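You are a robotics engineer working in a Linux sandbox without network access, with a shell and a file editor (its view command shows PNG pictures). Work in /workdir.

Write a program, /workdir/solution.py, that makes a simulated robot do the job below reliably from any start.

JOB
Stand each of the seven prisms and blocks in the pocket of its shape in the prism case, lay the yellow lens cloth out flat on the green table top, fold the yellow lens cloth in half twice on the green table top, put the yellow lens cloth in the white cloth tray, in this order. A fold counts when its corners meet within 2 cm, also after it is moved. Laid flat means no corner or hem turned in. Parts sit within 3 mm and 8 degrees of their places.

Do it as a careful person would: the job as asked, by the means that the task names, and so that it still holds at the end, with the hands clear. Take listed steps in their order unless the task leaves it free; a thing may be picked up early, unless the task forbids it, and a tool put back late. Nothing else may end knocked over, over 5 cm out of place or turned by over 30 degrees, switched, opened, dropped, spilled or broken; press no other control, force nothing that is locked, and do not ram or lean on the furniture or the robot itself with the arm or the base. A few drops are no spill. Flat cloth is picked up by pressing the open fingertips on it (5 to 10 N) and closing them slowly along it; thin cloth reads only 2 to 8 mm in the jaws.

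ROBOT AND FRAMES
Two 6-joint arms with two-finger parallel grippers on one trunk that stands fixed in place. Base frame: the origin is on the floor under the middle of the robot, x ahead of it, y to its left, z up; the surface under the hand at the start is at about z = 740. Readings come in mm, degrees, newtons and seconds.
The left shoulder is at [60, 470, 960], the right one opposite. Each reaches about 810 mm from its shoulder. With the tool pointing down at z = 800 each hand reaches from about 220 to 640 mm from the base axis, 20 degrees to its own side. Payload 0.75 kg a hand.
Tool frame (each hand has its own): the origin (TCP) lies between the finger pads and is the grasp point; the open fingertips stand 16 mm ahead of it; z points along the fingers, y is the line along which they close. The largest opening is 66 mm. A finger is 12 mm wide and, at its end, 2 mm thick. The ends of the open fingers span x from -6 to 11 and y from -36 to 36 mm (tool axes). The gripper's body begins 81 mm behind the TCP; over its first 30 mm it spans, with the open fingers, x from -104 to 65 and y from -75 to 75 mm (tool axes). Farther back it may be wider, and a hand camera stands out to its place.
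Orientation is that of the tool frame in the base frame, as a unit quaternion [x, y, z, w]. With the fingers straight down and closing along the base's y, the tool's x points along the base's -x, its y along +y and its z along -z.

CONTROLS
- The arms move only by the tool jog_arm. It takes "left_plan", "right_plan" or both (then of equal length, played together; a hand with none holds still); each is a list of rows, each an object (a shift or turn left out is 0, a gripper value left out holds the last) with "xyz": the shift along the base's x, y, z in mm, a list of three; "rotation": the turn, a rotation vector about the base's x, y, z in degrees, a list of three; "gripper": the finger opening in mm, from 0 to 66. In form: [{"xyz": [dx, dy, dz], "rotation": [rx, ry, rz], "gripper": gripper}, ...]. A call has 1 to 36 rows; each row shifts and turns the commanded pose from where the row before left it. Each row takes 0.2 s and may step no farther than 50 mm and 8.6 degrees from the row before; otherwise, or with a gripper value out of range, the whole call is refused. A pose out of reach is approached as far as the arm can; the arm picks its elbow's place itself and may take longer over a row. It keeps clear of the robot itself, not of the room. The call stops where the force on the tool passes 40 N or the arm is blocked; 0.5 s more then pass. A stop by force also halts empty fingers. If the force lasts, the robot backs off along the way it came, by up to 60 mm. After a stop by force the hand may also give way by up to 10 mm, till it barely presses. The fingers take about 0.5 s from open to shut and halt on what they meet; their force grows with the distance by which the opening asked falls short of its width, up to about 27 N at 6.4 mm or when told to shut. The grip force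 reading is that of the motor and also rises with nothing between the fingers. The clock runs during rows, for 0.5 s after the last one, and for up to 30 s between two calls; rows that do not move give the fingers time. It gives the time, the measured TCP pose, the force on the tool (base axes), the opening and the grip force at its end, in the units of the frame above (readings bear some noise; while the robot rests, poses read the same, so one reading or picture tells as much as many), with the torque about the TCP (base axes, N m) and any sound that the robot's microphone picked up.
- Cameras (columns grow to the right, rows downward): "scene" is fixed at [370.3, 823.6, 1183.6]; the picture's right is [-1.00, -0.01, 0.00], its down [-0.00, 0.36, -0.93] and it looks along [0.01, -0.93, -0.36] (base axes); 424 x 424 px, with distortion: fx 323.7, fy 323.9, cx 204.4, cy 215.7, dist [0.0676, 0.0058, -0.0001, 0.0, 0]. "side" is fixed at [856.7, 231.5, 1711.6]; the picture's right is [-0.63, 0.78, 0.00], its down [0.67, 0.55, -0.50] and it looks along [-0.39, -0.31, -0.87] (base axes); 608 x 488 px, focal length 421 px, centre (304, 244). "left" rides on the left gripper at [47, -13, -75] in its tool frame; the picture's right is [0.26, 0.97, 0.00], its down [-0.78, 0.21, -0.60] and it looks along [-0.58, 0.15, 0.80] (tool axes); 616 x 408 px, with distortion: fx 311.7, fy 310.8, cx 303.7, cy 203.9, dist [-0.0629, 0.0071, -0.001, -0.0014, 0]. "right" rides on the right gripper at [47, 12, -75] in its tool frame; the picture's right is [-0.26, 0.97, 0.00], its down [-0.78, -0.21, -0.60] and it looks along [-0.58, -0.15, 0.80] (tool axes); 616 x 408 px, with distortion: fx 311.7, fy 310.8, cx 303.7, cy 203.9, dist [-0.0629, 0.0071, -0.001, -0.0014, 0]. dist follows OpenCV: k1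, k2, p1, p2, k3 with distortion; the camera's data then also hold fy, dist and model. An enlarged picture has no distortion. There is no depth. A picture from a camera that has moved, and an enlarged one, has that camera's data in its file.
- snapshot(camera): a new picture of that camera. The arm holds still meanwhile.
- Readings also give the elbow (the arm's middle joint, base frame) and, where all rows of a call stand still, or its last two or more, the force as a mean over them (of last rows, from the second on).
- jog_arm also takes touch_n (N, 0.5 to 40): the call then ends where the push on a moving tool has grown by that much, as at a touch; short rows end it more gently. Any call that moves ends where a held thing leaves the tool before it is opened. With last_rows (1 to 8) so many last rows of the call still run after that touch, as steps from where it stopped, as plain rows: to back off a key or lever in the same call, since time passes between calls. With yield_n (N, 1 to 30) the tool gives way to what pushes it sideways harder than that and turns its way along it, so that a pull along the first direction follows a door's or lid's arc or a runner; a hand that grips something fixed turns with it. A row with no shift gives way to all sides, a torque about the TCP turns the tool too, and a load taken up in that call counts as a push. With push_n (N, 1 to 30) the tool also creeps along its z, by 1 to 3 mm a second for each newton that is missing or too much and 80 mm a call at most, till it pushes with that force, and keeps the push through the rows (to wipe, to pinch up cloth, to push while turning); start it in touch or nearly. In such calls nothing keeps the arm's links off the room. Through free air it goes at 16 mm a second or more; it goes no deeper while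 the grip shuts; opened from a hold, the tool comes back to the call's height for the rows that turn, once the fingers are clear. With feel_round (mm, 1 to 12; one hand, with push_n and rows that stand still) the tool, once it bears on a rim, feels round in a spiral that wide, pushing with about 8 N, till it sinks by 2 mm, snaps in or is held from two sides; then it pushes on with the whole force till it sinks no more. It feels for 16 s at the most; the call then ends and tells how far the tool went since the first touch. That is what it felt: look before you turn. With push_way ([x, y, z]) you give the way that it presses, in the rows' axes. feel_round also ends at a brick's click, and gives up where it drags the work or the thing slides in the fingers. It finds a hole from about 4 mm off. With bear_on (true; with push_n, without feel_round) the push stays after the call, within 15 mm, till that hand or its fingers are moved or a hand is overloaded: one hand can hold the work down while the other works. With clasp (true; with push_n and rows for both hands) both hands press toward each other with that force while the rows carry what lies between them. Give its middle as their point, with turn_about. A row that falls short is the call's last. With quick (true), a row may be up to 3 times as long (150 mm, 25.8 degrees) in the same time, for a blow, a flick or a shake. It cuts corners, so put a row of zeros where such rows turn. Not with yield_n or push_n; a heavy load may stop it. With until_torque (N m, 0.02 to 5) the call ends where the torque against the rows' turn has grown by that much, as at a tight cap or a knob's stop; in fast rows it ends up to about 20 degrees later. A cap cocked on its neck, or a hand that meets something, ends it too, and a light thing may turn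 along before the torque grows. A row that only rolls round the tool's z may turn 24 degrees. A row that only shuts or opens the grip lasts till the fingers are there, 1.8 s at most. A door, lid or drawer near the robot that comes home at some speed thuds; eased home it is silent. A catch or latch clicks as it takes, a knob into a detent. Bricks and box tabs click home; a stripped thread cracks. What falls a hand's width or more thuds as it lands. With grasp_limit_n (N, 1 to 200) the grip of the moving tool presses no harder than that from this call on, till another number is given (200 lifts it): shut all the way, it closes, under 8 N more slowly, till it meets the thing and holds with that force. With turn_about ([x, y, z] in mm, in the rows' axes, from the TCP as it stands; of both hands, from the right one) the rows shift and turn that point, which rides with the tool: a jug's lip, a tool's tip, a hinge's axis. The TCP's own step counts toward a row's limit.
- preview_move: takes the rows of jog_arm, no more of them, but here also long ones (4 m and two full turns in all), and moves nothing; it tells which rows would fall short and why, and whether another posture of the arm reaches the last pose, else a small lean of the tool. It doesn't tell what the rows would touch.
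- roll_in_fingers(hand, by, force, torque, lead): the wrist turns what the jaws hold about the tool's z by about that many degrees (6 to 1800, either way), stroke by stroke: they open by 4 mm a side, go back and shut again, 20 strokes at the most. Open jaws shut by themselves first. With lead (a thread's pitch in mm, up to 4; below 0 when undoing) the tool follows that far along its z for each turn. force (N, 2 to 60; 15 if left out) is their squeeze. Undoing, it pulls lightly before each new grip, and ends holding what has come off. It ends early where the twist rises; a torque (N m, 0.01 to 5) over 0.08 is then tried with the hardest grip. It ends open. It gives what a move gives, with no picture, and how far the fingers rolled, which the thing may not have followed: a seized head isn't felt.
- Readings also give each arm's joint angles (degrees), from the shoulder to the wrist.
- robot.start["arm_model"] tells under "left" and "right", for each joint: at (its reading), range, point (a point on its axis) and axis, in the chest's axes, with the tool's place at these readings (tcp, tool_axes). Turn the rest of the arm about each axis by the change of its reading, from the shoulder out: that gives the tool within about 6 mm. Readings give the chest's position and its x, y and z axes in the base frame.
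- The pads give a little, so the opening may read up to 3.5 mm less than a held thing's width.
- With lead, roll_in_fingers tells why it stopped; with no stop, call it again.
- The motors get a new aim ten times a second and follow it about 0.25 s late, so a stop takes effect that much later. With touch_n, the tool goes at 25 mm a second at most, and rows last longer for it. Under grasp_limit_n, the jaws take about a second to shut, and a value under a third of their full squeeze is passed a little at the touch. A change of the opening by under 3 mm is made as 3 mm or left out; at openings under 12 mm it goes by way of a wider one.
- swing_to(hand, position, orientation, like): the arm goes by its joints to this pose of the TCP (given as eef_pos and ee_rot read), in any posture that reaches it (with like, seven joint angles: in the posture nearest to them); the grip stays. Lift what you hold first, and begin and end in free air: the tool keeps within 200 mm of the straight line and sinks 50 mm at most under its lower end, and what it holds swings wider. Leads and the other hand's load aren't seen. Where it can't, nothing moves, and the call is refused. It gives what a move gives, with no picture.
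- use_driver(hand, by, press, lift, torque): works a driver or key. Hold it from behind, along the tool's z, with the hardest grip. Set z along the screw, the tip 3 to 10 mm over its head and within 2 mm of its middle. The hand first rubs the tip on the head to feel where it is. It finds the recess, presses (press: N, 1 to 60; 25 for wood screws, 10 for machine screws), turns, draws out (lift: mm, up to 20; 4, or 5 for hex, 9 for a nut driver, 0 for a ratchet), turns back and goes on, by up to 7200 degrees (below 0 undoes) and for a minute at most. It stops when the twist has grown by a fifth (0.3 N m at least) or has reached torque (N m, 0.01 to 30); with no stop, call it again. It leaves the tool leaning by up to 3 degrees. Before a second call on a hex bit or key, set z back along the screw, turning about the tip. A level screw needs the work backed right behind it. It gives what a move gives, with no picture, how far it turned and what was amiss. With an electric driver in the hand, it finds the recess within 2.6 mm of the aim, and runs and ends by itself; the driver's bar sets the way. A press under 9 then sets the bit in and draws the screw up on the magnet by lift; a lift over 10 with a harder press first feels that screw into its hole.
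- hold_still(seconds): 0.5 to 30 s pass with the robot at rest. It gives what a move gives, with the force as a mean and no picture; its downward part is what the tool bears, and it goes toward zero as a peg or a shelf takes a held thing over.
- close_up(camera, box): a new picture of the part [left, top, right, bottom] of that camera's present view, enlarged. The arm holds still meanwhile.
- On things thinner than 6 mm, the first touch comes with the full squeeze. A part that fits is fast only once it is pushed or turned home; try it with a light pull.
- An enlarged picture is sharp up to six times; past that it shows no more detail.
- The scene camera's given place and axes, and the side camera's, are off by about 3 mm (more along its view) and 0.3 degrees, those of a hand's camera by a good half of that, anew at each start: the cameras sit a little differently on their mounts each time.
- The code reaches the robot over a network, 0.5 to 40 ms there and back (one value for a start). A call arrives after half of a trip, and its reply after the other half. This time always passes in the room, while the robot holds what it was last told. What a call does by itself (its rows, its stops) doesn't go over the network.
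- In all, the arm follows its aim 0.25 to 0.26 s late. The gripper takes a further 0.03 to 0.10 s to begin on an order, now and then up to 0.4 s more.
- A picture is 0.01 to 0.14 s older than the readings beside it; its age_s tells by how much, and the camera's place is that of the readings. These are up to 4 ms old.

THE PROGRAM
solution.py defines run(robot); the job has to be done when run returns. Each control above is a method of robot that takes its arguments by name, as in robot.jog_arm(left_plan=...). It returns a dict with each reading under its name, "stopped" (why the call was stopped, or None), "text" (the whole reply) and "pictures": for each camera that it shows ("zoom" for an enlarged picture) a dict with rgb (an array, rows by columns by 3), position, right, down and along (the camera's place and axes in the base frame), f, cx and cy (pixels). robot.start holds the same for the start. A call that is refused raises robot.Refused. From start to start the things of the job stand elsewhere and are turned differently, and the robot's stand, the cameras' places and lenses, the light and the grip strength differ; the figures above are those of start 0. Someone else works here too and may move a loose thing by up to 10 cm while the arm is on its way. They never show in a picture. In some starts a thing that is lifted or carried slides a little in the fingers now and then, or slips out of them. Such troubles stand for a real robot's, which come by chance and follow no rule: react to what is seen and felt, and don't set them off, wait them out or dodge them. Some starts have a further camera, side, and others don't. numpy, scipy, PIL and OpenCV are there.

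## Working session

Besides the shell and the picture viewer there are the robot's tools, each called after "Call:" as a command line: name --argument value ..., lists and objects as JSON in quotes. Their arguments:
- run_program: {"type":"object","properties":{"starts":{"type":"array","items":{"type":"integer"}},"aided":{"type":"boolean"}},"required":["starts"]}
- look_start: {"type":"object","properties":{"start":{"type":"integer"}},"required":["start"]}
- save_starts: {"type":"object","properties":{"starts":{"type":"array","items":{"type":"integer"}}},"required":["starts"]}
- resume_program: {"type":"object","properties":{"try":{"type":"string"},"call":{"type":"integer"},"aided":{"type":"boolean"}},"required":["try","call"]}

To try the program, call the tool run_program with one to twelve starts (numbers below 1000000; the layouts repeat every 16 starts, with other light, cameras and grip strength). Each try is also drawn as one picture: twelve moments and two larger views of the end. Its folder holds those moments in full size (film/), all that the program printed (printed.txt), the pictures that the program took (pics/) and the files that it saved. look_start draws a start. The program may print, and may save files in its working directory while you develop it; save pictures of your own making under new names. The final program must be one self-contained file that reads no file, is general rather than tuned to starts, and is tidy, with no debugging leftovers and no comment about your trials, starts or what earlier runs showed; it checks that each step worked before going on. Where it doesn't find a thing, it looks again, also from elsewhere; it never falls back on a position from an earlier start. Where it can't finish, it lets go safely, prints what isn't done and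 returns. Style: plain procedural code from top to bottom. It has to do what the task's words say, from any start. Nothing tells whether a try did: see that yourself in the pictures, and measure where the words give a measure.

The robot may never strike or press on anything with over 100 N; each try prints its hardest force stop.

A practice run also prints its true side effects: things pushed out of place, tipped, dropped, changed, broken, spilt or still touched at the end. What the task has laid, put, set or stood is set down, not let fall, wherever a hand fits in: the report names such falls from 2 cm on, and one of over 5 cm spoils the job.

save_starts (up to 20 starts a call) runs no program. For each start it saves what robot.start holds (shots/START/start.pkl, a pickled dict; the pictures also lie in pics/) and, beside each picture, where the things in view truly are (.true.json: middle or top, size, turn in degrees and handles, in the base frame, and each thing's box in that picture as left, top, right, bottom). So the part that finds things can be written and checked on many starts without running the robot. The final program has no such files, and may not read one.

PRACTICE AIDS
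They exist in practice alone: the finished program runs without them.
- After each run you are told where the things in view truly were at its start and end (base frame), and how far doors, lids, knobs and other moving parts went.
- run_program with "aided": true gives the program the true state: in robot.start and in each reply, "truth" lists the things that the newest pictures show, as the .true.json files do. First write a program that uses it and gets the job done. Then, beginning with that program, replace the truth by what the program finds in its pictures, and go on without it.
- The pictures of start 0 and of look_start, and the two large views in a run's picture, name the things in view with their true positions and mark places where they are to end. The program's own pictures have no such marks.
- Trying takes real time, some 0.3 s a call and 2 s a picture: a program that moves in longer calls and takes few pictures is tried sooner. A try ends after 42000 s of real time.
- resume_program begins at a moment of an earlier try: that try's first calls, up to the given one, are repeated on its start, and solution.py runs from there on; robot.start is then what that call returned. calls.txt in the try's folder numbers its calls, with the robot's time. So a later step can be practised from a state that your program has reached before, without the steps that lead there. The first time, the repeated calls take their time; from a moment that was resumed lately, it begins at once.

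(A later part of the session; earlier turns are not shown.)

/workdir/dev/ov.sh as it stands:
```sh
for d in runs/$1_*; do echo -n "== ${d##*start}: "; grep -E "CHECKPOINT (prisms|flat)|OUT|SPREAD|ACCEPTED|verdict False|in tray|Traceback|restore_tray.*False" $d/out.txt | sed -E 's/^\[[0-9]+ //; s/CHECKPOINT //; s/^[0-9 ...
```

Call:
run_program --starts '[166,167,168,169,170,171,172,173,174,175,176,177]' --aided true

```text
start 166: the program ran to its end; ended at 1645 s after 835 calls; force stops 0; side effects: optics tray was pushed out of place; picture: runs/120_start166/film.png
truly, at the start (base frame, mm): prism case middle [564.0, 422.0, 749.0], turned 102.0 degrees; triangular prism middle [302.0, 303.0, 761.0], turned -25.0 degrees; half round block middle [307.0, 475.0, 761.0], turned -98.0 degrees; right angle prism middle [384.0, 506.0, 761.0], turned -7.0 degrees; oblong block middle [303.0, 395.0, 761.0], turned -10.0 degrees; round rod lens middle [394.0, 250.0, 755.0], turned 120.0 degrees; splitter cube middle [365.0, 428.0, 761.0], turned -70.0 degrees; trapezoid prism middle [387.0, 361.0, 761.0], turned -44.0 degrees; yellow lens cloth middle [612.0, -292.0, 757.0], its own corners [[560.0, -193.0, 741.0], [636.0, -259.0, 741.0], [694.0, -429.0, 741.0], [573.0, -268.0, 763.0]], 22% lying open; green table top top [635.0, 350.0, 740.0], turned -90.0 degrees; white cloth tray inside top [380.0, -208.0, 743.0], turned -76.0 degrees; white cloth tray middle [380.0, -208.0, 752.0], turned -76.0 degrees; black pad middle [335.0, 400.0, 743.0], turned -90.0 degrees
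truly, at the end (base frame, mm): prism case middle [564.0, 422.0, 749.0], turned 102.0 degrees; triangular prism middle [302.0, 303.0, 761.0], turned -25.0 degrees; half round block middle [307.0, 475.0, 761.0], turned -98.0 degrees; right angle prism middle [384.0, 506.0, 761.0], turned -7.0 degrees; oblong block middle [303.0, 395.0, 761.0], turned -10.0 degrees; round rod lens middle [394.0, 250.0, 755.0], turned 120.0 degrees; splitter cube middle [365.0, 428.0, 761.0], turned -70.0 degrees; trapezoid prism middle [387.0, 361.0, 761.0], turned -44.0 degrees; yellow lens cloth middle [507.0, -82.0, 744.0], its own corners [[579.0, -143.0, 748.0], [581.0, -136.0, 748.0], [580.0, -136.0, 741.0], [574.0, -144.0, 749.0]], 26% lying open; green table top top [635.0, 350.0, 740.0], turned -90.0 degrees; white cloth tray inside top [400.0, -424.0, 743.0], turned -76.0 degrees; black pad middle [335.0, 400.0, 743.0], turned -90.0 degrees; white cloth tray middle [400.0, -424.0, 752.0], turned -76.0 degrees
Not done: putting the cloth in the tray

start 167: the program ran to its end; ended at 2031 s after 1029 calls; force stops 2, the hardest at 60 N; side effects: optics tray was pushed out of place; picture: runs/120_start167/film.png
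truly, at the start (base frame, mm): prism case middle [563.0, 272.0, 749.0], turned 98.0 degrees; triangular prism middle [318.0, 314.0, 761.0], turned -59.0 degrees; half round block middle [296.0, 469.0, 761.0], turned -92.0 degrees; right angle prism middle [358.0, 486.0, 761.0], turned -74.0 degrees; oblong block middle [300.0, 374.0, 761.0], turned -44.0 degrees; round rod lens middle [384.0, 281.0, 761.0], turned 101.0 degrees; splitter cube middle [359.0, 429.0, 761.0], turned -64.0 degrees; trapezoid prism middle [365.0, 367.0, 761.0], turned -96.0 degrees; yellow lens cloth middle [584.0, -218.0, 763.0], its own corners [[542.0, -127.0, 741.0], [592.0, -215.0, 740.0], [653.0, -335.0, 741.0], [535.0, -246.0, 741.0]], 20% lying open; green table top top [635.0, 350.0, 740.0], turned -90.0 degrees; white cloth tray inside top [376.0, -202.0, 743.0], turned -100.0 degrees; black pad middle [332.0, 398.0, 743.0], turned -84.0 degrees; white cloth tray middle [376.0, -202.0, 752.0], turned -100.0 degrees
truly, at the end (base frame, mm): prism case middle [563.0, 272.0, 749.0], turned 98.0 degrees; triangular prism middle [318.0, 314.0, 761.0], turned -59.0 degrees; half round block middle [296.0, 469.0, 761.0], turned -92.0 degrees; right angle prism middle [358.0, 486.0, 761.0], turned -74.0 degrees; oblong block middle [300.0, 374.0, 761.0], turned -44.0 degrees; round rod lens middle [384.0, 281.0, 761.0], turned 101.0 degrees; splitter cube middle [359.0, 429.0, 761.0], turned -64.0 degrees; trapezoid prism middle [365.0, 367.0, 761.0], turned -96.0 degrees; yellow lens cloth middle [454.0, -71.0, 742.0], its own corners [[308.0, -211.0, 741.0], [593.0, -209.0, 748.0], [600.0, 62.0, 749.0], [321.0, 77.0, 747.0]], 94% lying open; green table top top [635.0, 350.0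, 740.0], turned -90.0 degrees; white cloth tray inside top [362.0, -503.0, 743.0], turned -99.0 degrees; white cloth tray middle [362.0, -503.0, 752.0], turned -99.0 degrees; black pad middle [332.0, 398.0, 743.0], turned -84.0 degrees
EXC ck']>LIMIT+100 and world.get('phase')=='spread': raise RuntimeError('time')
                                                                              ^^^^^^^^^^^^^^^^^^^^^^^^^^
RuntimeError: time

start 168: the program ran to its end; ended at 2014 s after 1006 calls; force stops 0; side effects: optics tray was pushed out of place; picture: runs/120_start168/film.png
truly, at the start (base frame, mm): prism case middle [551.0, 356.0, 749.0], turned 96.0 degrees; triangular prism middle [317.0, 320.0, 761.0], turned -65.0 degrees; half round block middle [310.0, 477.0, 761.0], turned -98.0 degrees; right angle prism middle [404.0, 532.0, 760.0], turned 130.0 degrees; oblong block middle [307.0, 397.0, 761.0], turned -10.0 degrees; round rod lens middle [372.0, 311.0, 761.0], turned -90.0 degrees; splitter cube middle [373.0, 450.0, 761.0], turned 51.0 degrees; trapezoid prism middle [385.0, 394.0, 761.0], turned -141.0 degrees; yellow lens cloth middle [596.0, -279.0, 757.0], its own corners [[603.0, -200.0, 741.0], [620.0, -272.0, 741.0], [589.0, -413.0, 742.0], [564.0, -297.0, 766.0]], 19% lying open; green table top top [635.0, 350.0, 740.0], turned -90.0 degrees; white cloth tray inside top [393.0, -221.0, 743.0], turned -102.0 degrees; black pad middle [339.0, 403.0, 743.0], turned -90.0 degrees; white cloth tray middle [393.0, -221.0, 752.0], turned -102.0 degrees
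truly, at the end (base frame, mm): prism case middle [551.0, 356.0, 749.0], turned 96.0 degrees; triangular prism middle [317.0, 320.0, 761.0], turned -65.0 degrees; half round block middle [310.0, 477.0, 761.0], turned -98.0 degrees; right angle prism middle [404.0, 532.0, 760.0], turned 130.0 degrees; oblong block middle [307.0, 397.0, 761.0], turned -10.0 degrees; round rod lens middle [372.0, 311.0, 761.0], turned -90.0 degrees; splitter cube middle [373.0, 450.0, 761.0], turned 51.0 degrees; trapezoid prism middle [385.0, 394.0, 761.0], turned -141.0 degrees; yellow lens cloth middle [412.0, -90.0, 743.0], its own corners [[559.0, -156.0, 741.0], [288.0, -163.0, 754.0], [270.0, -161.0, 741.0], [557.0, -133.0, 741.0]], 51% lying open; green table top top [635.0, 350.0, 740.0], turned -90.0 degrees; white cloth tray inside top [376.0, -423.0, 743.0], turned -103.0 degrees; black pad middle [339.0, 403.0, 743.0], turned -90.0 degrees; white cloth tray middle [376.0, -423.0, 752.0], turned -103.0 degrees
Not done: folding the cloth twice with its corners meeting
Not done: putting the cloth in the tray

start 169: the program ran to its end; ended at 1625 s after 835 calls; force stops 0; side effects: optics tray was pushed out of place; picture: runs/120_start169/film.png
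truly, at the start (base frame, mm): prism case middle [569.0, 392.0, 749.0], turned -59.0 degrees; triangular prism middle [315.0, 281.0, 761.0], turned 114.0 degrees; half round block middle [309.0, 476.0, 761.0], turned -99.0 degrees; right angle prism middle [373.0, 485.0, 761.0], turned -81.0 degrees; oblong block middle [304.0, 396.0, 761.0], turned -11.0 degrees; round rod lens middle [386.0, 278.0, 761.0], turned 14.0 degrees; splitter cube middle [367.0, 428.0, 761.0], turned -71.0 degrees; trapezoid prism middle [366.0, 366.0, 761.0], turned -103.0 degrees; yellow lens cloth middle [656.0, -263.0, 757.0], its own corners [[602.0, -205.0, 741.0], [672.0, -231.0, 741.0], [726.0, -388.0, 741.0], [670.0, -214.0, 746.0]], 20% lying open; green table top top [635.0, 350.0, 740.0], turned -90.0 degrees; white cloth tray inside top [387.0, -147.0, 743.0], turned -72.0 degrees; white cloth tray middle [387.0, -147.0, 752.0], turned -72.0 degrees; black pad middle [337.0, 400.0, 743.0], turned -91.0 degrees
truly, at the end (base frame, mm): prism case middle [569.0, 392.0, 749.0], turned -59.0 degrees; triangular prism middle [315.0, 281.0, 761.0], turned 114.0 degrees; half round block middle [309.0, 476.0, 761.0], turned -99.0 degrees; right angle prism middle [373.0, 485.0, 761.0], turned -81.0 degrees; oblong block middle [304.0, 396.0, 761.0], turned -11.0 degrees; round rod lens middle [386.0, 278.0, 761.0], turned 14.0 degrees; splitter cube middle [367.0, 428.0, 761.0], turned -71.0 degrees; trapezoid prism middle [366.0, 366.0, 761.0], turned -103.0 degrees; yellow lens cloth middle [496.0, -109.0, 744.0], its own corners [[554.0, -183.0, 741.0], [556.0, -157.0, 740.0], [558.0, -185.0, 751.0], [552.0, -172.0, 745.0]], 28% lying open; green table top top [635.0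, 350.0, 740.0], turned -90.0 degrees; white cloth tray inside top [430.0, -441.0, 743.0], turned -67.0 degrees; black pad middle [337.0, 400.0, 743.0], turned -91.0 degrees; white cloth tray middle [430.0, -441.0, 752.0], turned -67.0 degrees
Not done: folding the cloth twice with its corners meeting
Not done: putting the cloth in the tray

start 170: the program ran to its end; ended at 2125 s after 1094 calls; force stops 1, the hardest at 40 N; side effects: optics tray was pushed out of place; picture: runs/120_start170/film.png
truly, at the start (base frame, mm): prism case middle [564.0, 441.0, 749.0], turned -11.0 degrees; triangular prism middle [309.0, 318.0, 761.0], turned -66.0 degrees; half round block middle [307.0, 475.0, 761.0], turned -99.0 degrees; right angle prism middle [371.0, 484.0, 761.0], turned -81.0 degrees; oblong block middle [302.0, 396.0, 761.0], turned -11.0 degrees; round rod lens middle [354.0, 380.0, 761.0], turned -103.0 degrees; splitter cube middle [364.0, 427.0, 761.0], turned -71.0 degrees; trapezoid prism middle [489.0, 299.0, 755.0], turned -176.0 degrees; yellow lens cloth middle [583.0, -275.0, 758.0], its own corners [[530.0, -202.0, 741.0], [605.0, -255.0, 740.0], [648.0, -397.0, 741.0], [555.0, -252.0, 778.0]], 20% lying open; green table top top [635.0, 350.0, 740.0], turned -90.0 degrees; white cloth tray inside top [370.0, -211.0, 743.0], turned -83.0 degrees; black pad middle [334.0, 400.0, 743.0], turned -91.0 degrees; white cloth tray middle [370.0, -211.0, 752.0], turned -83.0 degrees
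truly, at the end (base frame, mm): prism case middle [564.0, 441.0, 749.0], turned -11.0 degrees; triangular prism middle [309.0, 318.0, 761.0], turned -66.0 degrees; half round block middle [307.0, 475.0, 761.0], turned -99.0 degrees; right angle prism middle [371.0, 484.0, 761.0], turned -81.0 degrees; oblong block middle [302.0, 396.0, 761.0], turned -11.0 degrees; round rod lens middle [354.0, 380.0, 761.0], turned -103.0 degrees; splitter cube middle [364.0, 427.0, 761.0], turned -71.0 degrees; trapezoid prism middle [489.0, 299.0, 755.0], turned -176.0 degrees; yellow lens cloth middle [504.0, -96.0, 744.0], its own corners [[571.0, -168.0, 743.0], [570.0, -163.0, 746.0], [577.0, -153.0, 741.0], [576.0, -151.0, 742.0]], 27% lying open; green table top top [635.0, 350.0, 740.0], turned -90.0 degrees; white cloth tray inside top [387.0, -414.0, 743.0], turned -83.0 degrees; white cloth tray middle [387.0, -414.0, 752.0], turned -83.0 degrees; black pad middle [334.0, 400.0, 743.0], turned -91.0 degrees
Not done: putting the cloth in the tray

start 171: the program ran to its end; ended at 2191 s after 1119 calls; force stops 0; side effects: optics tray was pushed out of place; picture: runs/120_start171/film.png
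truly, at the start (base frame, mm): prism case middle [568.0, 323.0, 749.0], turned -115.0 degrees; triangular prism middle [319.0, 260.0, 757.0], turned 97.0 degrees; half round block middle [307.0, 475.0, 761.0], turned -98.0 degrees; right angle prism middle [367.0, 510.0, 761.0], turned 63.0 degrees; oblong block middle [303.0, 395.0, 761.0], turned -10.0 degrees; round rod lens middle [379.0, 250.0, 753.0], turned 177.0 degrees; splitter cube middle [365.0, 428.0, 761.0], turned -70.0 degrees; trapezoid prism middle [415.0, 336.0, 755.0], turned 85.0 degrees; yellow lens cloth middle [562.0, -284.0, 757.0], its own corners [[526.0, -193.0, 741.0], [595.0, -265.0, 741.0], [653.0, -408.0, 741.0], [544.0, -254.0, 787.0]], 21% lying open; green table top top [635.0, 350.0, 740.0], turned -90.0 degrees; white cloth tray inside top [387.0, -244.0, 743.0], turned -76.0 degrees; white cloth tray middle [387.0, -244.0, 752.0], turned -76.0 degrees; black pad middle [335.0, 400.0, 743.0], turned -90.0 degrees
truly, at the end (base frame, mm): prism case middle [568.0, 331.0, 749.0], turned -115.0 degrees; triangular prism middle [319.0, 260.0, 757.0], turned 97.0 degrees; half round block middle [307.0, 475.0, 761.0], turned -98.0 degrees; right angle prism middle [367.0, 510.0, 761.0], turned 63.0 degrees; oblong block middle [303.0, 395.0, 761.0], turned -10.0 degrees; round rod lens middle [379.0, 250.0, 753.0], turned 177.0 degrees; splitter cube middle [365.0, 428.0, 761.0], turned -70.0 degrees; trapezoid prism middle [415.0, 336.0, 755.0], turned 85.0 degrees; yellow lens cloth middle [512.0, -114.0, 743.0], its own corners [[582.0, -185.0, 747.0], [567.0, -177.0, 742.0], [563.0, -178.0, 741.0], [587.0, -174.0, 749.0]], 27% lying open; green table top top [635.0, 350.0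, 740.0], turned -90.0 degrees; white cloth tray inside top [407.0, -422.0, 743.0], turned -76.0 degrees; white cloth tray middle [407.0, -422.0, 752.0], turned -76.0 degrees; black pad middle [335.0, 400.0, 743.0], turned -90.0 degrees
Not done: folding the cloth twice with its corners meeting
Not done: putting the cloth in the tray

start 172: the program ran to its end; ended at 2034 s after 1031 calls; force stops 0; side effects: optics tray was pushed out of place; picture: runs/120_start172/film.png
truly, at the start (base frame, mm): prism case middle [587.0, 369.0, 749.0], turned -179.0 degrees; triangular prism middle [310.0, 313.0, 761.0], turned -63.0 degrees; half round block middle [300.0, 470.0, 761.0], turned -96.0 degrees; right angle prism middle [359.0, 538.0, 758.0], turned 113.0 degrees; oblong block middle [295.0, 407.0, 761.0], turned -81.0 degrees; round rod lens middle [365.0, 305.0, 761.0], turned -88.0 degrees; splitter cube middle [360.0, 425.0, 761.0], turned -68.0 degrees; trapezoid prism middle [361.0, 363.0, 761.0], turned -100.0 degrees; yellow lens cloth middle [609.0, -305.0, 758.0], its own corners [[552.0, -225.0, 741.0], [629.0, -269.0, 741.0], [699.0, -425.0, 741.0], [553.0, -307.0, 763.0]], 22% lying open; green table top top [635.0, 350.0, 740.0], turned -90.0 degrees; white cloth tray inside top [359.0, -247.0, 743.0], turned -84.0 degrees; black pad middle [331.0, 396.0, 743.0], turned -88.0 degrees; white cloth tray middle [359.0, -247.0, 752.0], turned -84.0 degrees
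truly, at the end (base frame, mm): prism case middle [587.0, 369.0, 749.0], turned -179.0 degrees; triangular prism middle [310.0, 313.0, 761.0], turned -63.0 degrees; half round block middle [300.0, 470.0, 761.0], turned -96.0 degrees; right angle prism middle [359.0, 538.0, 758.0], turned 113.0 degrees; oblong block middle [295.0, 407.0, 761.0], turned -81.0 degrees; round rod lens middle [365.0, 305.0, 761.0], turned -88.0 degrees; splitter cube middle [360.0, 425.0, 761.0], turned -68.0 degrees; trapezoid prism middle [361.0, 363.0, 761.0], turned -100.0 degrees; yellow lens cloth middle [418.0, 1.0, 742.0], its own corners [[564.0, 142.0, 749.0], [555.0, -128.0, 754.0], [272.0, -147.0, 745.0], [282.0, 135.0, 743.0]], 94% lying open; green table top top [635.0, 350.0, 740.0], turned -90.0 degrees; white cloth tray inside top [371.0, -419.0, 743.0], turned -84.0 degrees; white cloth tray middle [371.0, -419.0, 752.0], turned -84.0 degrees; black pad middle [331.0, 396.0, 743.0], turned -88.0 degrees
EXC ck']>LIMIT+100 and world.get('phase')=='spread': raise RuntimeError('time')
                                                                              ^^^^^^^^^^^^^^^^^^^^^^^^^^
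RuntimeError: time

start 173: the program ran to its end; ended at 1720 s after 892 calls; force stops 2, the hardest at 53 N; side effects: optics tray was pushed out of place; picture: runs/120_start173/film.png
truly, at the start (base frame, mm): prism case middle [589.0, 407.0, 749.0], turned 28.0 degrees; triangular prism middle [302.0, 316.0, 761.0], turned -66.0 degrees; half round block middle [298.0, 473.0, 761.0], turned -99.0 degrees; right angle prism middle [359.0, 509.0, 761.0], turned -39.0 degrees; oblong block middle [294.0, 393.0, 761.0], turned -11.0 degrees; round rod lens middle [385.0, 257.0, 758.0], turned -56.0 degrees; splitter cube middle [365.0, 435.0, 761.0], turned -95.0 degrees; trapezoid prism middle [375.0, 337.0, 761.0], turned -167.0 degrees; yellow lens cloth middle [611.0, -298.0, 755.0], its own corners [[575.0, -217.0, 741.0], [640.0, -278.0, 741.0], [683.0, -424.0, 741.0], [572.0, -355.0, 741.0]], 22% lying open; green table top top [635.0, 350.0, 740.0], turned -90.0 degrees; white cloth tray inside top [368.0, -220.0, 743.0], turned -85.0 degrees; black pad middle [326.0, 398.0, 743.0], turned -91.0 degrees; white cloth tray middle [368.0, -220.0, 752.0], turned -85.0 degrees
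truly, at the end (base frame, mm): prism case middle [589.0, 407.0, 749.0], turned 28.0 degrees; triangular prism middle [302.0, 316.0, 761.0], turned -66.0 degrees; half round block middle [298.0, 473.0, 761.0], turned -99.0 degrees; right angle prism middle [359.0, 509.0, 761.0], turned -39.0 degrees; oblong block middle [294.0, 393.0, 761.0], turned -11.0 degrees; round rod lens middle [385.0, 257.0, 758.0], turned -56.0 degrees; splitter cube middle [365.0, 435.0, 761.0], turned -95.0 degrees; trapezoid prism middle [375.0, 337.0, 761.0], turned -167.0 degrees; yellow lens cloth middle [495.0, -123.0, 744.0], its own corners [[563.0, -184.0, 741.0], [553.0, -179.0, 744.0], [553.0, -177.0, 748.0], [560.0, -185.0, 741.0]], 26% lying open; green table top top [635.0, 350.0, 740.0], turned -90.0 degrees; white cloth tray inside top [381.0, -422.0, 743.0], turned -84.0 degrees; white cloth tray middle [381.0, -422.0, 752.0], turned -84.0 degrees; black pad middle [326.0, 398.0, 743.0], turned -91.0 degrees
Not done: folding the cloth twice with its corners meeting
Not done: putting the cloth in the tray

start 174: the program ran to its end; ended at 2038 s after 1041 calls; force stops 0; side effects: optics tray was pushed out of place; picture: runs/120_start174/film.png
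truly, at the start (base frame, mm): prism case middle [533.0, 256.0, 749.0], turned -65.0 degrees; triangular prism middle [250.0, 103.0, 749.0], turned 161.0 degrees; half round block middle [281.0, 357.0, 761.0], turned -74.0 degrees; right angle prism middle [346.0, 351.0, 761.0], turned -27.0 degrees; oblong block middle [253.0, 245.0, 761.0], turned -10.0 degrees; round rod lens middle [319.0, 104.0, 755.0], turned -153.0 degrees; splitter cube middle [361.0, 260.0, 758.0], turned -177.0 degrees; trapezoid prism middle [332.0, 203.0, 761.0], turned 172.0 degrees; yellow lens cloth middle [538.0, -396.0, 760.0], its own corners [[531.0, -311.0, 741.0], [566.0, -400.0, 744.0], [564.0, -526.0, 741.0], [509.0, -399.0, 760.0]], 19% lying open; green table top top [585.0, 200.0, 740.0], turned -90.0 degrees; white cloth tray inside top [339.0, -387.0, 743.0], turned -101.0 degrees; white cloth tray middle [339.0, -387.0, 752.0], turned -101.0 degrees; black pad middle [285.0, 250.0, 743.0], turned -90.0 degrees
truly, at the end (base frame, mm): prism case middle [533.0, 256.0, 749.0], turned -65.0 degrees; triangular prism middle [250.0, 103.0, 749.0], turned 161.0 degrees; half round block middle [281.0, 357.0, 761.0], turned -74.0 degrees; right angle prism middle [346.0, 351.0, 761.0], turned -27.0 degrees; oblong block middle [253.0, 245.0, 761.0], turned -10.0 degrees; round rod lens middle [319.0, 104.0, 755.0], turned -153.0 degrees; splitter cube middle [361.0, 260.0, 758.0], turned -177.0 degrees; trapezoid prism middle [332.0, 203.0, 761.0], turned 172.0 degrees; yellow lens cloth middle [429.0, -111.0, 742.0], its own corners [[573.0, -260.0, 748.0], [573.0, 20.0, 741.0], [288.0, 40.0, 741.0], [290.0, -249.0, 745.0]], 97% lying open; green table top top [585.0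, 200.0, 740.0], turned -90.0 degrees; white cloth tray inside top [347.0, -532.0, 743.0], turned -103.0 degrees; white cloth tray middle [347.0, -532.0, 752.0], turned -103.0 degrees; black pad middle [285.0, 250.0, 743.0], turned -90.0 degrees; blue t-shirt middle [537.0, 772.0, 784.0], its own corners (two of the hem, then the upper outer ends) [[443.0, 764.0, 743.0], [548.0, 791.0, 742.0], [457.0, 643.0, 752.0], [468.0, 832.0, 741.0]], the middle of its top edge [648.0, 740.0, 745.0], 12% lying open
EXC ck']>LIMIT+100 and world.get('phase')=='spread': raise RuntimeError('time')
                                                                              ^^^^^^^^^^^^^^^^^^^^^^^^^^
RuntimeError: time

start 175: the program ran to its end; ended at 1765 s after 916 calls; force stops 0; side effects: optics tray was pushed out of place; picture: runs/120_start175/film.png
truly, at the start (base frame, mm): prism case middle [567.0, 135.0, 749.0], turned 54.0 degrees; triangular prism middle [310.0, 92.0, 761.0], turned -5.0 degrees; half round block middle [298.0, 269.0, 761.0], turned -97.0 degrees; right angle prism middle [362.0, 280.0, 761.0], turned -79.0 degrees; oblong block middle [292.0, 347.0, 751.0], turned -97.0 degrees; round rod lens middle [388.0, 43.0, 753.0], turned 1.0 degrees; splitter cube middle [412.0, 233.0, 752.0], turned 103.0 degrees; trapezoid prism middle [358.0, 161.0, 761.0], turned -101.0 degrees; yellow lens cloth middle [588.0, -404.0, 755.0], its own corners [[531.0, -339.0, 741.0], [600.0, -397.0, 741.0], [668.0, -513.0, 741.0], [558.0, -409.0, 772.0]], 20% lying open; green table top top [635.0, 150.0, 740.0], turned -90.0 degrees; white cloth tray inside top [393.0, -432.0, 743.0], turned -97.0 degrees; black pad middle [328.0,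 195.0, 743.0], turned -89.0 degrees; white cloth tray middle [393.0, -432.0, 752.0], turned -97.0 degrees
truly, at the end (base frame, mm): prism case middle [567.0, 135.0, 749.0], turned 54.0 degrees; triangular prism middle [310.0, 92.0, 761.0], turned -5.0 degrees; half round block middle [298.0, 269.0, 761.0], turned -97.0 degrees; right angle prism middle [362.0, 280.0, 761.0], turned -79.0 degrees; oblong block middle [292.0, 347.0, 751.0], turned -97.0 degrees; round rod lens middle [388.0, 43.0, 753.0], turned 1.0 degrees; splitter cube middle [412.0, 233.0, 752.0], turned 103.0 degrees; trapezoid prism middle [358.0, 161.0, 761.0], turned -101.0 degrees; yellow lens cloth middle [516.0, -117.0, 744.0], its own corners [[590.0, -186.0, 754.0], [576.0, -173.0, 740.0], [584.0, -170.0, 741.0], [585.0, -192.0, 741.0]], 28% lying open; green table top top [635.0, 150.0, 740.0], turned -90.0 degrees; white cloth tray inside top [387.0, -609.0, 743.0], turned -97.0 degrees; white cloth tray middle [387.0, -609.0, 752.0], turned -97.0 degrees; black pad middle [328.0, 195.0, 743.0], turned -89.0 degrees; blue t-shirt middle [587.0, 722.0, 784.0], its own corners (two of the hem, then the upper outer ends) [[493.0, 714.0, 743.0], [598.0, 741.0, 742.0], [507.0, 593.0, 752.0], [518.0, 782.0, 741.0]], the middle of its top edge [698.0, 690.0, 745.0], 12% lying open
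Not done: folding the cloth twice with its corners meeting
Not done: putting the cloth in the tray

start 176: the program ran to its end; ended at 1967 s after 950 calls; force stops 0; side effects: optics tray was pushed out of place; picture: runs/120_start176/film.png
truly, at the start (base frame, mm): prism case middle [592.0, 110.0, 749.0], turned -123.0 degrees; triangular prism middle [319.0, 67.0, 759.0], turned 80.0 degrees; half round block middle [307.0, 275.0, 761.0], turned -98.0 degrees; right angle prism middle [370.0, 285.0, 761.0], turned -80.0 degrees; oblong block middle [303.0, 195.0, 761.0], turned -10.0 degrees; round rod lens middle [398.0, 50.0, 753.0], turned 7.0 degrees; splitter cube middle [365.0, 228.0, 761.0], turned -70.0 degrees; trapezoid prism middle [421.0, 179.0, 755.0], turned -93.0 degrees; yellow lens cloth middle [595.0, -417.0, 765.0], its own corners [[605.0, -320.0, 741.0], [604.0, -425.0, 740.0], [601.0, -554.0, 741.0], [546.0, -415.0, 761.0]], 20% lying open; green table top top [635.0, 150.0, 740.0], turned -90.0 degrees; white cloth tray inside top [376.0, -453.0, 743.0], turned -86.0 degrees; white cloth tray middle [376.0, -453.0, 752.0], turned -86.0 degrees; black pad middle [335.0, 200.0, 743.0], turned -90.0 degrees
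truly, at the end (base frame, mm): prism case middle [597.0, 117.0, 749.0], turned -122.0 degrees; triangular prism middle [319.0, 67.0, 759.0], turned 80.0 degrees; half round block middle [307.0, 275.0, 761.0], turned -98.0 degrees; right angle prism middle [370.0, 285.0, 761.0], turned -80.0 degrees; oblong block middle [303.0, 195.0, 761.0], turned -10.0 degrees; round rod lens middle [398.0, 50.0, 753.0], turned 7.0 degrees; splitter cube middle [365.0, 228.0, 761.0], turned -70.0 degrees; trapezoid prism middle [421.0, 179.0, 755.0], turned -93.0 degrees; yellow lens cloth middle [516.0, -133.0, 744.0], its own corners [[593.0, -172.0, 741.0], [586.0, -179.0, 741.0], [577.0, -193.0, 747.0], [597.0, -200.0, 741.0]], 29% lying open; green table top top [635.0, 150.0, 740.0], turned -90.0 degrees; white cloth tray inside top [388.0, -607.0, 743.0], turned -84.0 degrees; white cloth tray middle [388.0, -607.0, 752.0], turned -84.0 degrees; black pad middle [335.0, 200.0, 743.0], turned -90.0 degrees; blue t-shirt middle [587.0, 722.0, 784.0], its own corners (two of the hem, then the upper outer ends) [[493.0, 714.0, 743.0], [598.0, 741.0, 742.0], [507.0, 593.0, 752.0], [518.0, 782.0, 741.0]], the middle of its top edge [698.0, 690.0, 745.0], 12% lying open
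Not done: folding the cloth twice with its corners meeting
Not done: putting the cloth in the tray

start 177: the program ran to its end; ended at 1798 s after 929 calls; force stops 0; side effects: optics tray was pushed out of place; picture: runs/120_start177/film.png
truly, at the start (base frame, mm): prism case middle [589.0, 359.0, 749.0], turned -54.0 degrees; triangular prism middle [312.0, 317.0, 761.0], turned -65.0 degrees; half round block middle [307.0, 475.0, 761.0], turned -98.0 degrees; right angle prism middle [387.0, 527.0, 761.0], turned 12.0 degrees; oblong block middle [303.0, 395.0, 761.0], turned -10.0 degrees; round rod lens middle [398.0, 250.0, 755.0], turned 97.0 degrees; splitter cube middle [365.0, 428.0, 761.0], turned -70.0 degrees; trapezoid prism middle [383.0, 337.0, 761.0], turned 130.0 degrees; yellow lens cloth middle [562.0, -253.0, 755.0], its own corners [[566.0, -176.0, 741.0], [595.0, -231.0, 742.0], [619.0, -382.0, 741.0], [512.0, -257.0, 745.0]], 23% lying open; green table top top [635.0, 350.0, 740.0], turned -90.0 degrees; white cloth tray inside top [383.0, -244.0, 743.0], turned -106.0 degrees; black pad middle [335.0, 400.0, 743.0], turned -90.0 degrees; white cloth tray middle [383.0, -244.0, 752.0], turned -106.0 degrees
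truly, at the end (base frame, mm): prism case middle [589.0, 359.0, 749.0], turned -54.0 degrees; triangular prism middle [312.0, 317.0, 761.0], turned -65.0 degrees; half round block middle [307.0, 475.0, 761.0], turned -98.0 degrees; right angle prism middle [387.0, 527.0, 761.0], turned 12.0 degrees; oblong block middle [303.0, 395.0, 761.0], turned -10.0 degrees; round rod lens middle [398.0, 250.0, 755.0], turned 97.0 degrees; splitter cube middle [365.0, 428.0, 761.0], turned -70.0 degrees; trapezoid prism middle [383.0, 337.0, 761.0], turned 130.0 degrees; yellow lens cloth middle [407.0, -83.0, 742.0], its own corners [[550.0, -152.0, 749.0], [550.0, -111.0, 752.0], [273.0, -158.0, 744.0], [272.0, -158.0, 747.0]], 52% lying open; green table top top [635.0, 350.0, 740.0], turned -90.0 degrees; white cloth tray inside top [361.0, -433.0, 743.0], turned -108.0 degrees; white cloth tray middle [361.0, -433.0, 752.0], turned -108.0 degrees; black pad middle [335.0, 400.0, 743.0], turned -90.0 degrees
Not done: folding the cloth twice with its corners meeting
Not done: putting the cloth in the tray
```

```bash
cd /workdir && python3 dev/r2.py 120 | tail -20 | cut -c1-200; python3 dev/al.py 120 | tail -20 | cut -c1-200; grep -c "other arm" runs/120_*/out.txt | head -12
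```

```text
STAGE left 2 l [[[576.0, -164.0, 741.0], [572.0, -160.0, 748.0], [538.0, -159.0, 768.0], [536.0, -159.0, 764.0]], {"left": [[534.2, -30.5, 795.7], [543.5, -26.6]]}]
  aim right [-2.  7.] True
STAGE aimed 2 r [[[576.0, -164.0, 741.0], [572.0, -160.0, 748.0], [538.0, -159.0, 768.0], [536.0, -159.0, 764.0]], {"right": [[533.7, -154.9, 765.9], [553.7, -168.3]]}]
STAGE landed 2 r [[[577.0, -165.0, 741.0], [574.0, -162.0, 749.0], [540.0, -150.0, 753.0], [537.0, -150.0, 749.0]], {"right": [[534.6, -146.8, 750.4], [553.7, -168.3]]}]
STAGE left 2 r [[[578.0, -164.0, 741.0], [575.0, -162.0, 746.0], [564.0, -170.0, 756.0], [545.0, -158.0, 762.0]], {"right": [[552.7, -167.0, 807.8], [553.7, -168.3]]}]
  smooth {'right': (50, 15)}
  REL before sweep  |r 0:-4 -4 z0 1:+0 -4 z5 2:+3 +9 z15 3:+25 +12 z21
  smooth {'right': (50, 15)}
  smooth {'right': (50, 15)}
  REL before tread  |r 0:+1 -6 z0 1:+3 -6 z6 2:+2 +6 z14 3:+10 +13 z17
  smooth {'right': (50, 15)}
  REL smoothed  |r 0:-16 -16 z0 1:-11 -16 z5 2:-16 -4 z10 3:-13 +5 z12
fold_over () -> True open 15.8 29.9
SEE area 0.24 [132. 144. 135. 152.] 8.88 ([[591, -164, 741], [587, -161, 746], [584, -173, 751], [576, -178, 753]], 0.27, 760.0)
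MEASURES [142. 142. 145. 161.] 6
   verdict True true 24
SEE area 0.24 [131. 145. 134. 153.] 9.06 ([[591, -164, 741], [587, -161, 746], [584, -173, 751], [576, -178, 753]], 0.27, 760.0)
RES fold2 max 24 ['1/0: -4 +3 +5', '2/0: -7 -9 +10', '2/1: -3 -12 +5', '3/0: -15 -14 +12', '3/1: -11 -17 +7', '3/2: -8 -5 +2']
MEASURES [143. 143. 145. 161.] 7
   verdict True true 24
fold2 15
median [[0.0, 0.0, 0.0], [1.0, -0.6, 1.0], [0.2, 9.2, 3.0], [-2.0, 7.3, 8.0]]
sd [[0.0, 0.0, 0.0], [3.6, 7.3, 1.9], [7.5, 8.6, 3.6], [13.0, 9.4, 5.0]]
[[1, 2, 1, 15], [1, 8, 8, 9], [1, 2, 10, 3], [0, 1, 5, 11], [1, 1, 1, 1], [1, 2, 3, 6], [1, 2, 7, 9], [1, 2, 1, 12], [0, 1, 1, 16], [1, 1, 10, 7], [1, 1, 4, 8], [1, 1, 1, 4], [1, 6, 11, 13], [1, 2, 4,
stowed 0
median nan
sd nan
[]
[(np.float64(18.94289957229506), np.float64(0.6), np.float64(0.4), 0, 0, 0, 0)]
[17.87  0.6   0.47 -1.    0.    1.   -3.  ]
[17.9   0.6   0.47 -1.   -1.    1.   -3.  ]
[17.9   0.6   0.53  0.    0.    1.   -3.  ]
[17.91  0.6   0.47  0.   -1.    1.   -3.  ]
[17.94  0.6   0.47 -2.    0.    1.   -3.  ]
runs/120_start166/out.txt:0
runs/120_start167/out.txt:0
runs/120_start168/out.txt:0
runs/120_start169/out.txt:0
runs/120_start170/out.txt:0
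runs/120_start171/out.txt:0
runs/120_start172/out.txt:0
runs/120_start173/out.txt:0
runs/120_start174/out.txt:0
runs/120_start175/out.txt:0
runs/120_start176/out.txt:0
runs/120_start177/out.txt:0
numpy/_core/fromnumeric.py:3860: RuntimeWarning: Mean of empty slice.
  return _methods._mean(a, axis=axis, dtype=dtype,
numpy/_core/_methods.py:144: RuntimeWarning: invalid value encountered in scalar divide
  ret = ret.dtype.type(ret / rcount)
numpy/_core/_methods.py:222: RuntimeWarning: Degrees of freedom <= 0 for slice
  ret = _var(a, axis=axis, dtype=dtype, out=out, ddof=ddof,
numpy/_core/_methods.py:180: RuntimeWarning: invalid value encountered in divide
  arrmean = um.true_divide(arrmean, div, out=arrmean,
numpy/_core/_methods.py:214: RuntimeWarning: invalid value encountered in scalar divide
  ret = ret.dtype.type(ret / rcount)
```

```bash
cd /workdir && bash dev/ov.sh 120 | cut -c1-220 | head -70
```

```text
== 166: 66s] prisms 37;422s] flat 198;strip 40 [6.] true 5/5;strip 5 [5.] true 5/5;645s] verdict False true 37;645s] OUT 1;847s] flat 408;strip 40 [15.] true 7/6;strip 5 [1.] true 7/6;packet 40 [14.] true 16/15;packet 5 
== 167: 82s] prisms 43;677s] flat 314;strip 40 [2.] true 2/2;strip 5 [3.] true 2/2;926s] verdict False true 15;926s] OUT 1;1346s] flat 666;strip 40 [12.] true 5/4;strip 5 [6.] true 5/4;1594s] verdict False true 17;1594s]
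== 168: 61s] prisms 37;414s] flat 198;strip 40 [1.] true 23/23;strip 5 [1.] true 23/23;712s] verdict False true 30;712s] OUT 1;1142s] flat 552;strip 40 [11.] true 7/2;strip 5 [6.] true 7/2;1363s] verdict False true 35;13
== 169: 63s] prisms 37;326s] flat 159;strip 40 [7.] true 10/8;strip 5 [8.] true 10/8;packet 40 [17.] true 28/28;packet 5 [17.] true 28/28;564s] OUT 1;804s] flat 405;strip 40 [17.] true 11/9;strip 5 [7.] true 11/9;1023s] 
== 170: 67s] prisms 37;328s] flat 159;strip 40 [7.] true 9/9;strip 5 [8.] true 9/9;549s] verdict False true 29;549s] OUT 1;864s] flat 447;strip 40 [22.] true 14/14;strip 5 [15.] true 14/14;991s] OUT 1;1313s] flat 659;str
== 171: 60s] prisms 37;436s] flat 220;strip 40 [21.] true 9/6;strip 5 [25.] true 9/6;578s] OUT 1;927s] flat 481;strip 40 [21.] true 28/28;strip 5 [26.] true 28/28;1060s] OUT 1;1266s] flat 637;strip 40 [15.] true 8/8;stri
== 172: 61s] prisms 37;255s] flat 128;strip 40 [8.] true 11/6;strip 5 [8.] true 11/6;471s] verdict False true 20;471s] OUT 1;666s] flat 340;strip 40 [14.] true 14/6;strip 5 [13.] true 14/6;905s] verdict False true 17;905
== 173: 66s] prisms 37;276s] flat 141;strip 40 [11.] true 17/16;strip 5 [27.] true 17/16;419s] OUT 1;545s] flat 277;strip 40 [1.] true 7/7;strip 5 [1.] true 7/7;packet 40 [22.] true 14/11;packet 5 [6.] true 14/11;799s] O
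== 174: 77s] prisms 42;280s] flat 141;strip 40 [5.] true 4/3;strip 5 [6.] true 4/3;packet 40 [9.] true 12/11;packet 5 [9.] true 12/11;539s] OUT 2;703s] flat 363;strip 40 [1.] true 5/5;strip 5 [5.] true 5/5;946s] verdict 
== 175: 68s] prisms 41;326s] flat 168;strip 40 [8.] true 8/4;strip 5 [8.] true 8/4;packet 40 [22.] true 24/21;packet 5 [23.] true 24/21;572s] OUT 1;959s] flat 494;strip 40 [2.] true 1/0;strip 5 [2.] true 1/0;packet 40 [3
== 176: 71s] prisms 41;616s] flat 301;strip 40 [37.] true 27/25;strip 5 [42.] true 27/25;756s] OUT 1;1709s] flat 807;strip 40 [12.] true 11/9;strip 5 [10.] true 11/9;1959s] verdict False true 28;1959s] OUT 1;
== 177: 62s] prisms 37;503s] flat 242;strip 40 [1.] true 5/5;strip 5 [1.] true 5/5;721s] verdict False true 33;721s] OUT 1;1075s] flat 536;strip 40 [3.] true 3/3;strip 5 [1.] true 3/3;packet 40 [12.] true 18/11;packet 5 
```

```bash
cd /workdir && cat dev/r2.py | head -50; ls -lt dev | head -20; bash dev/ov.sh 120 | sed 's/strip 40 [^;]*;//g; s/packet 40 [^;]*;//g; s/flat [0-9]*;//g' | cut -c1-600
```

```text
exec(open('/workdir/dev/off.py').read())
import re
P=[]
for r in sorted(sum((glob.glob('/workdir/runs/%s*'%p) for p in sys.argv[1:]),[])):
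    L=pickle.load(open(r+'/log.pkl','rb')); low=None; cyc=0; txt=open(r+'/out.txt').read().split('\n')
    lines=[(int(l[1:].split()[0]),l.split('] ',1)[1]) for l in txt if re.match(r'\[\d+ \d+s\]',l)]
    for v in L['views']:
        tag=v.get('result')
        if not tag: continue
        t=v['truth']['yellow lens cloth']; T=np.array(t['own_corners'])
        if tag=='brought' and pdist(T).min()>200:
            o=np.argsort(-T[:,0]); f=sorted(o[:2],key=lambda k:-T[k,1]); n=sorted(o[2:],key=lambda k:-T[k,1]); low=[f[0],n[0],n[1],f[1]]; cyc+=1
        elif low and tag=='brought': S=T[low]; n0=v['n']
        elif low and tag=='fold2':
            h=heading(T.mean(0)-np.array(t['centre'])); A=np.array([bearing(h+45),bearing(h-45),UP])
            P.append(dict(run=r[-3:],cyc=cyc,S=S,X=(T[low]-T[low[0]])@A.T,T=T[low],D=pdist(T).max(),log=[l for n,l in lines if n0<=n<=v['n']])); low=None
pickle.dump(P,open('/workdir/dev/f2.pkl','wb'))
P=[p for p in P if p['D']<45]; X=np.array([p['X'] for p in P]); S=np.array([p['S'] for p in P]); D=np.array([p['D'] for p in P])
rs=lambda a:'med %s mad %s'%(np.median(a,0).round(1),(1.48*np.median(abs(a-np.median(a,0)),0)).round(1))
print(len(P)); print('bottom pair',rs(X[:,1]-X[:,0]),' in strip',rs(S[:,1]-S[:,0])); print('top pair',rs(X[:,3]-X[:,2]),' in strip',rs(S[:,3]-S[:,2])); print('landing',rs((X[:,2]+X[:,3]-X[:,0]-X[:,1])/2))
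print('first',np.mean([p['D']<=20 for p in P if p['cyc']==1]),np.median([p['D'] for p in P if p['cyc']==1]),'later',np.mean([p['D']<=20 for p in P if p['cyc']>1]),np.median([p['D'] for p in P if p['cyc']>1]))
Y=X.copy(); Y[:,2:,:2]-=((X[:,2]+X[:,3]-X[:,0]-X[:,1])/2)[:,None,:2]; d=np.array([pdist(y).max() for y in Y]); print('now',np.mean(D<=20),np.mean(D<=16),'no landing error',np.mean(d<=20),np.mean(d<=16))
print('\n'.join(l[:200] for l in P[-3]['log']))
total 464064
-rw-r--r-- 1 agent agent     51651 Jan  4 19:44 f2.pkl
-rw-r--r-- 1 agent agent       220 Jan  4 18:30 e90.py
-rw-r--r-- 1 agent agent      5322 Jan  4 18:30 cj.py
-rw-r--r-- 1 agent agent       963 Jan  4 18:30 r9.py
-rw-r--r-- 1 agent agent       932 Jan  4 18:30 r8.py
-rw-r--r-- 1 agent agent 214927571 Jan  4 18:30 f2v.pkl
-rw-r--r-- 1 agent agent      1854 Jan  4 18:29 r7.py
-rw-r--r-- 1 agent agent    279804 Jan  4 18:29 f2r.pkl
-rw-r--r-- 1 agent agent      2294 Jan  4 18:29 r6.py
-rw-r--r-- 1 agent agent      1468 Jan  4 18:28 r5.py
-rw-r--r-- 1 agent agent       916 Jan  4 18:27 r4.py
-rw-r--r-- 1 agent agent       855 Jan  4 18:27 r3.py
-rw-r--r-- 1 agent agent      1984 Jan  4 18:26 r2.py
-rw-r--r-- 1 agent agent     35133 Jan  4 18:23 cyc.pkl
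-rw-r--r-- 1 agent agent      1090 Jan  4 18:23 r1.py
-rw-r--r-- 1 agent agent 215882541 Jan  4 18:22 peeks.pkl
-rw-r--r-- 1 agent agent      1159 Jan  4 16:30 sp2.py
-rw-r--r-- 1 agent agent       936 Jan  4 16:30 q4.py
-rw-r--r-- 1 agent agent      1320 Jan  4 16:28 q3.py
== 166: 66s] prisms 37;422s] strip 5 [5.] true 5/5;645s] verdict False true 37;645s] OUT 1;847s] strip 5 [1.] true 7/6;packet 5 [15.] true 16/15;1084s] OUT 2;1377s] strip 5 [9.] true 12/5;packet 5 [7.] true 13/11;1638s] OUT 2;
== 167: 82s] prisms 43;677s] strip 5 [3.] true 2/2;926s] verdict False true 15;926s] OUT 1;1346s] strip 5 [6.] true 5/4;1594s] verdict False true 17;1594s] OUT 1;2031s] Traceback (most recent call last):;
== 168: 61s] prisms 37;414s] strip 5 [1.] true 23/23;712s] verdict False true 30;712s] OUT 1;1142s] strip 5 [6.] true 7/2;1363s] verdict False true 35;1363s] OUT 1;1878s] strip 5 [1.] true 23/23;2007s] OUT 1;
== 169: 63s] prisms 37;326s] strip 5 [8.] true 10/8;packet 5 [17.] true 28/28;564s] OUT 1;804s] strip 5 [7.] true 11/9;1023s] verdict False true 34;1023s] OUT 1;1337s] strip 5 [1.] true 19/19;1618s] verdict False true 30;1618s] OUT 1;
== 170: 67s] prisms 37;328s] strip 5 [8.] true 9/9;549s] verdict False true 29;549s] OUT 1;864s] strip 5 [15.] true 14/14;991s] OUT 1;1313s] strip 5 [1.] true 2/1;1537s] verdict False true 27;1537s] OUT 1;1870s] strip 5 [2.] true 1/1;packet 5 [14.] true 18/18;2118s] OUT 2;
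== 171: 60s] prisms 37;436s] strip 5 [25.] true 9/6;578s] OUT 1;927s] strip 5 [26.] true 28/28;1060s] OUT 1;1266s] strip 5 [11.] true 8/8;1505s] verdict False true 29;1505s] OUT 1;1950s] strip 5 [8.] true 10/5;packet 5 [28.] true 26/24;2184s] OUT 1;
== 172: 61s] prisms 37;255s] strip 5 [8.] true 11/6;471s] verdict False true 20;471s] OUT 1;666s] strip 5 [13.] true 14/6;905s] verdict False true 17;905s] OUT 1;1276s] strip 5 [2.] true 12/5;packet 5 [21.] true 19/10;1506s] OUT 1;2034s] Traceback (most recent call last):;
== 173: 66s] prisms 37;276s] strip 5 [27.] true 17/16;419s] OUT 1;545s] strip 5 [1.] true 7/7;packet 5 [6.] true 14/11;799s] OUT 2;1156s] 1192s] verdict False true 29;1192s] OUT 1;1434s] strip 5 [3.] true 9/3;packet 5 [27.] true 14/12;1713s] OUT 1;
== 174: 77s] prisms 42;280s] strip 5 [6.] true 4/3;packet 5 [9.] true 12/11;539s] OUT 2;703s] strip 5 [5.] true 5/5;946s] verdict False true 28;946s] OUT 1;2038s] Traceback (most recent call last):;
== 175: 68s] prisms 41;326s] strip 5 [8.] true 8/4;packet 5 [23.] true 24/21;572s] OUT 1;959s] strip 5 [2.] true 1/0;packet 5 [25.] true 28/23;1196s] OUT 1;1508s] strip 5 [6.] true 6/5;1758s] verdict False true 24;1758s] OUT 1;
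== 176: 71s] prisms 41;616s] strip 5 [42.] true 27/25;756s] OUT 1;1709s] strip 5 [10.] true 11/9;1959s] verdict False true 28;1959s] OUT 1;
== 177: 62s] prisms 37;503s] strip 5 [1.] true 5/5;721s] verdict False true 33;721s] OUT 1;1075s] strip 5 [1.] true 3/3;packet 5 [13.] true 18/11;1332s] OUT 2;1650s] strip 5 [43.] true 41/41;1790s] OUT 1;
```

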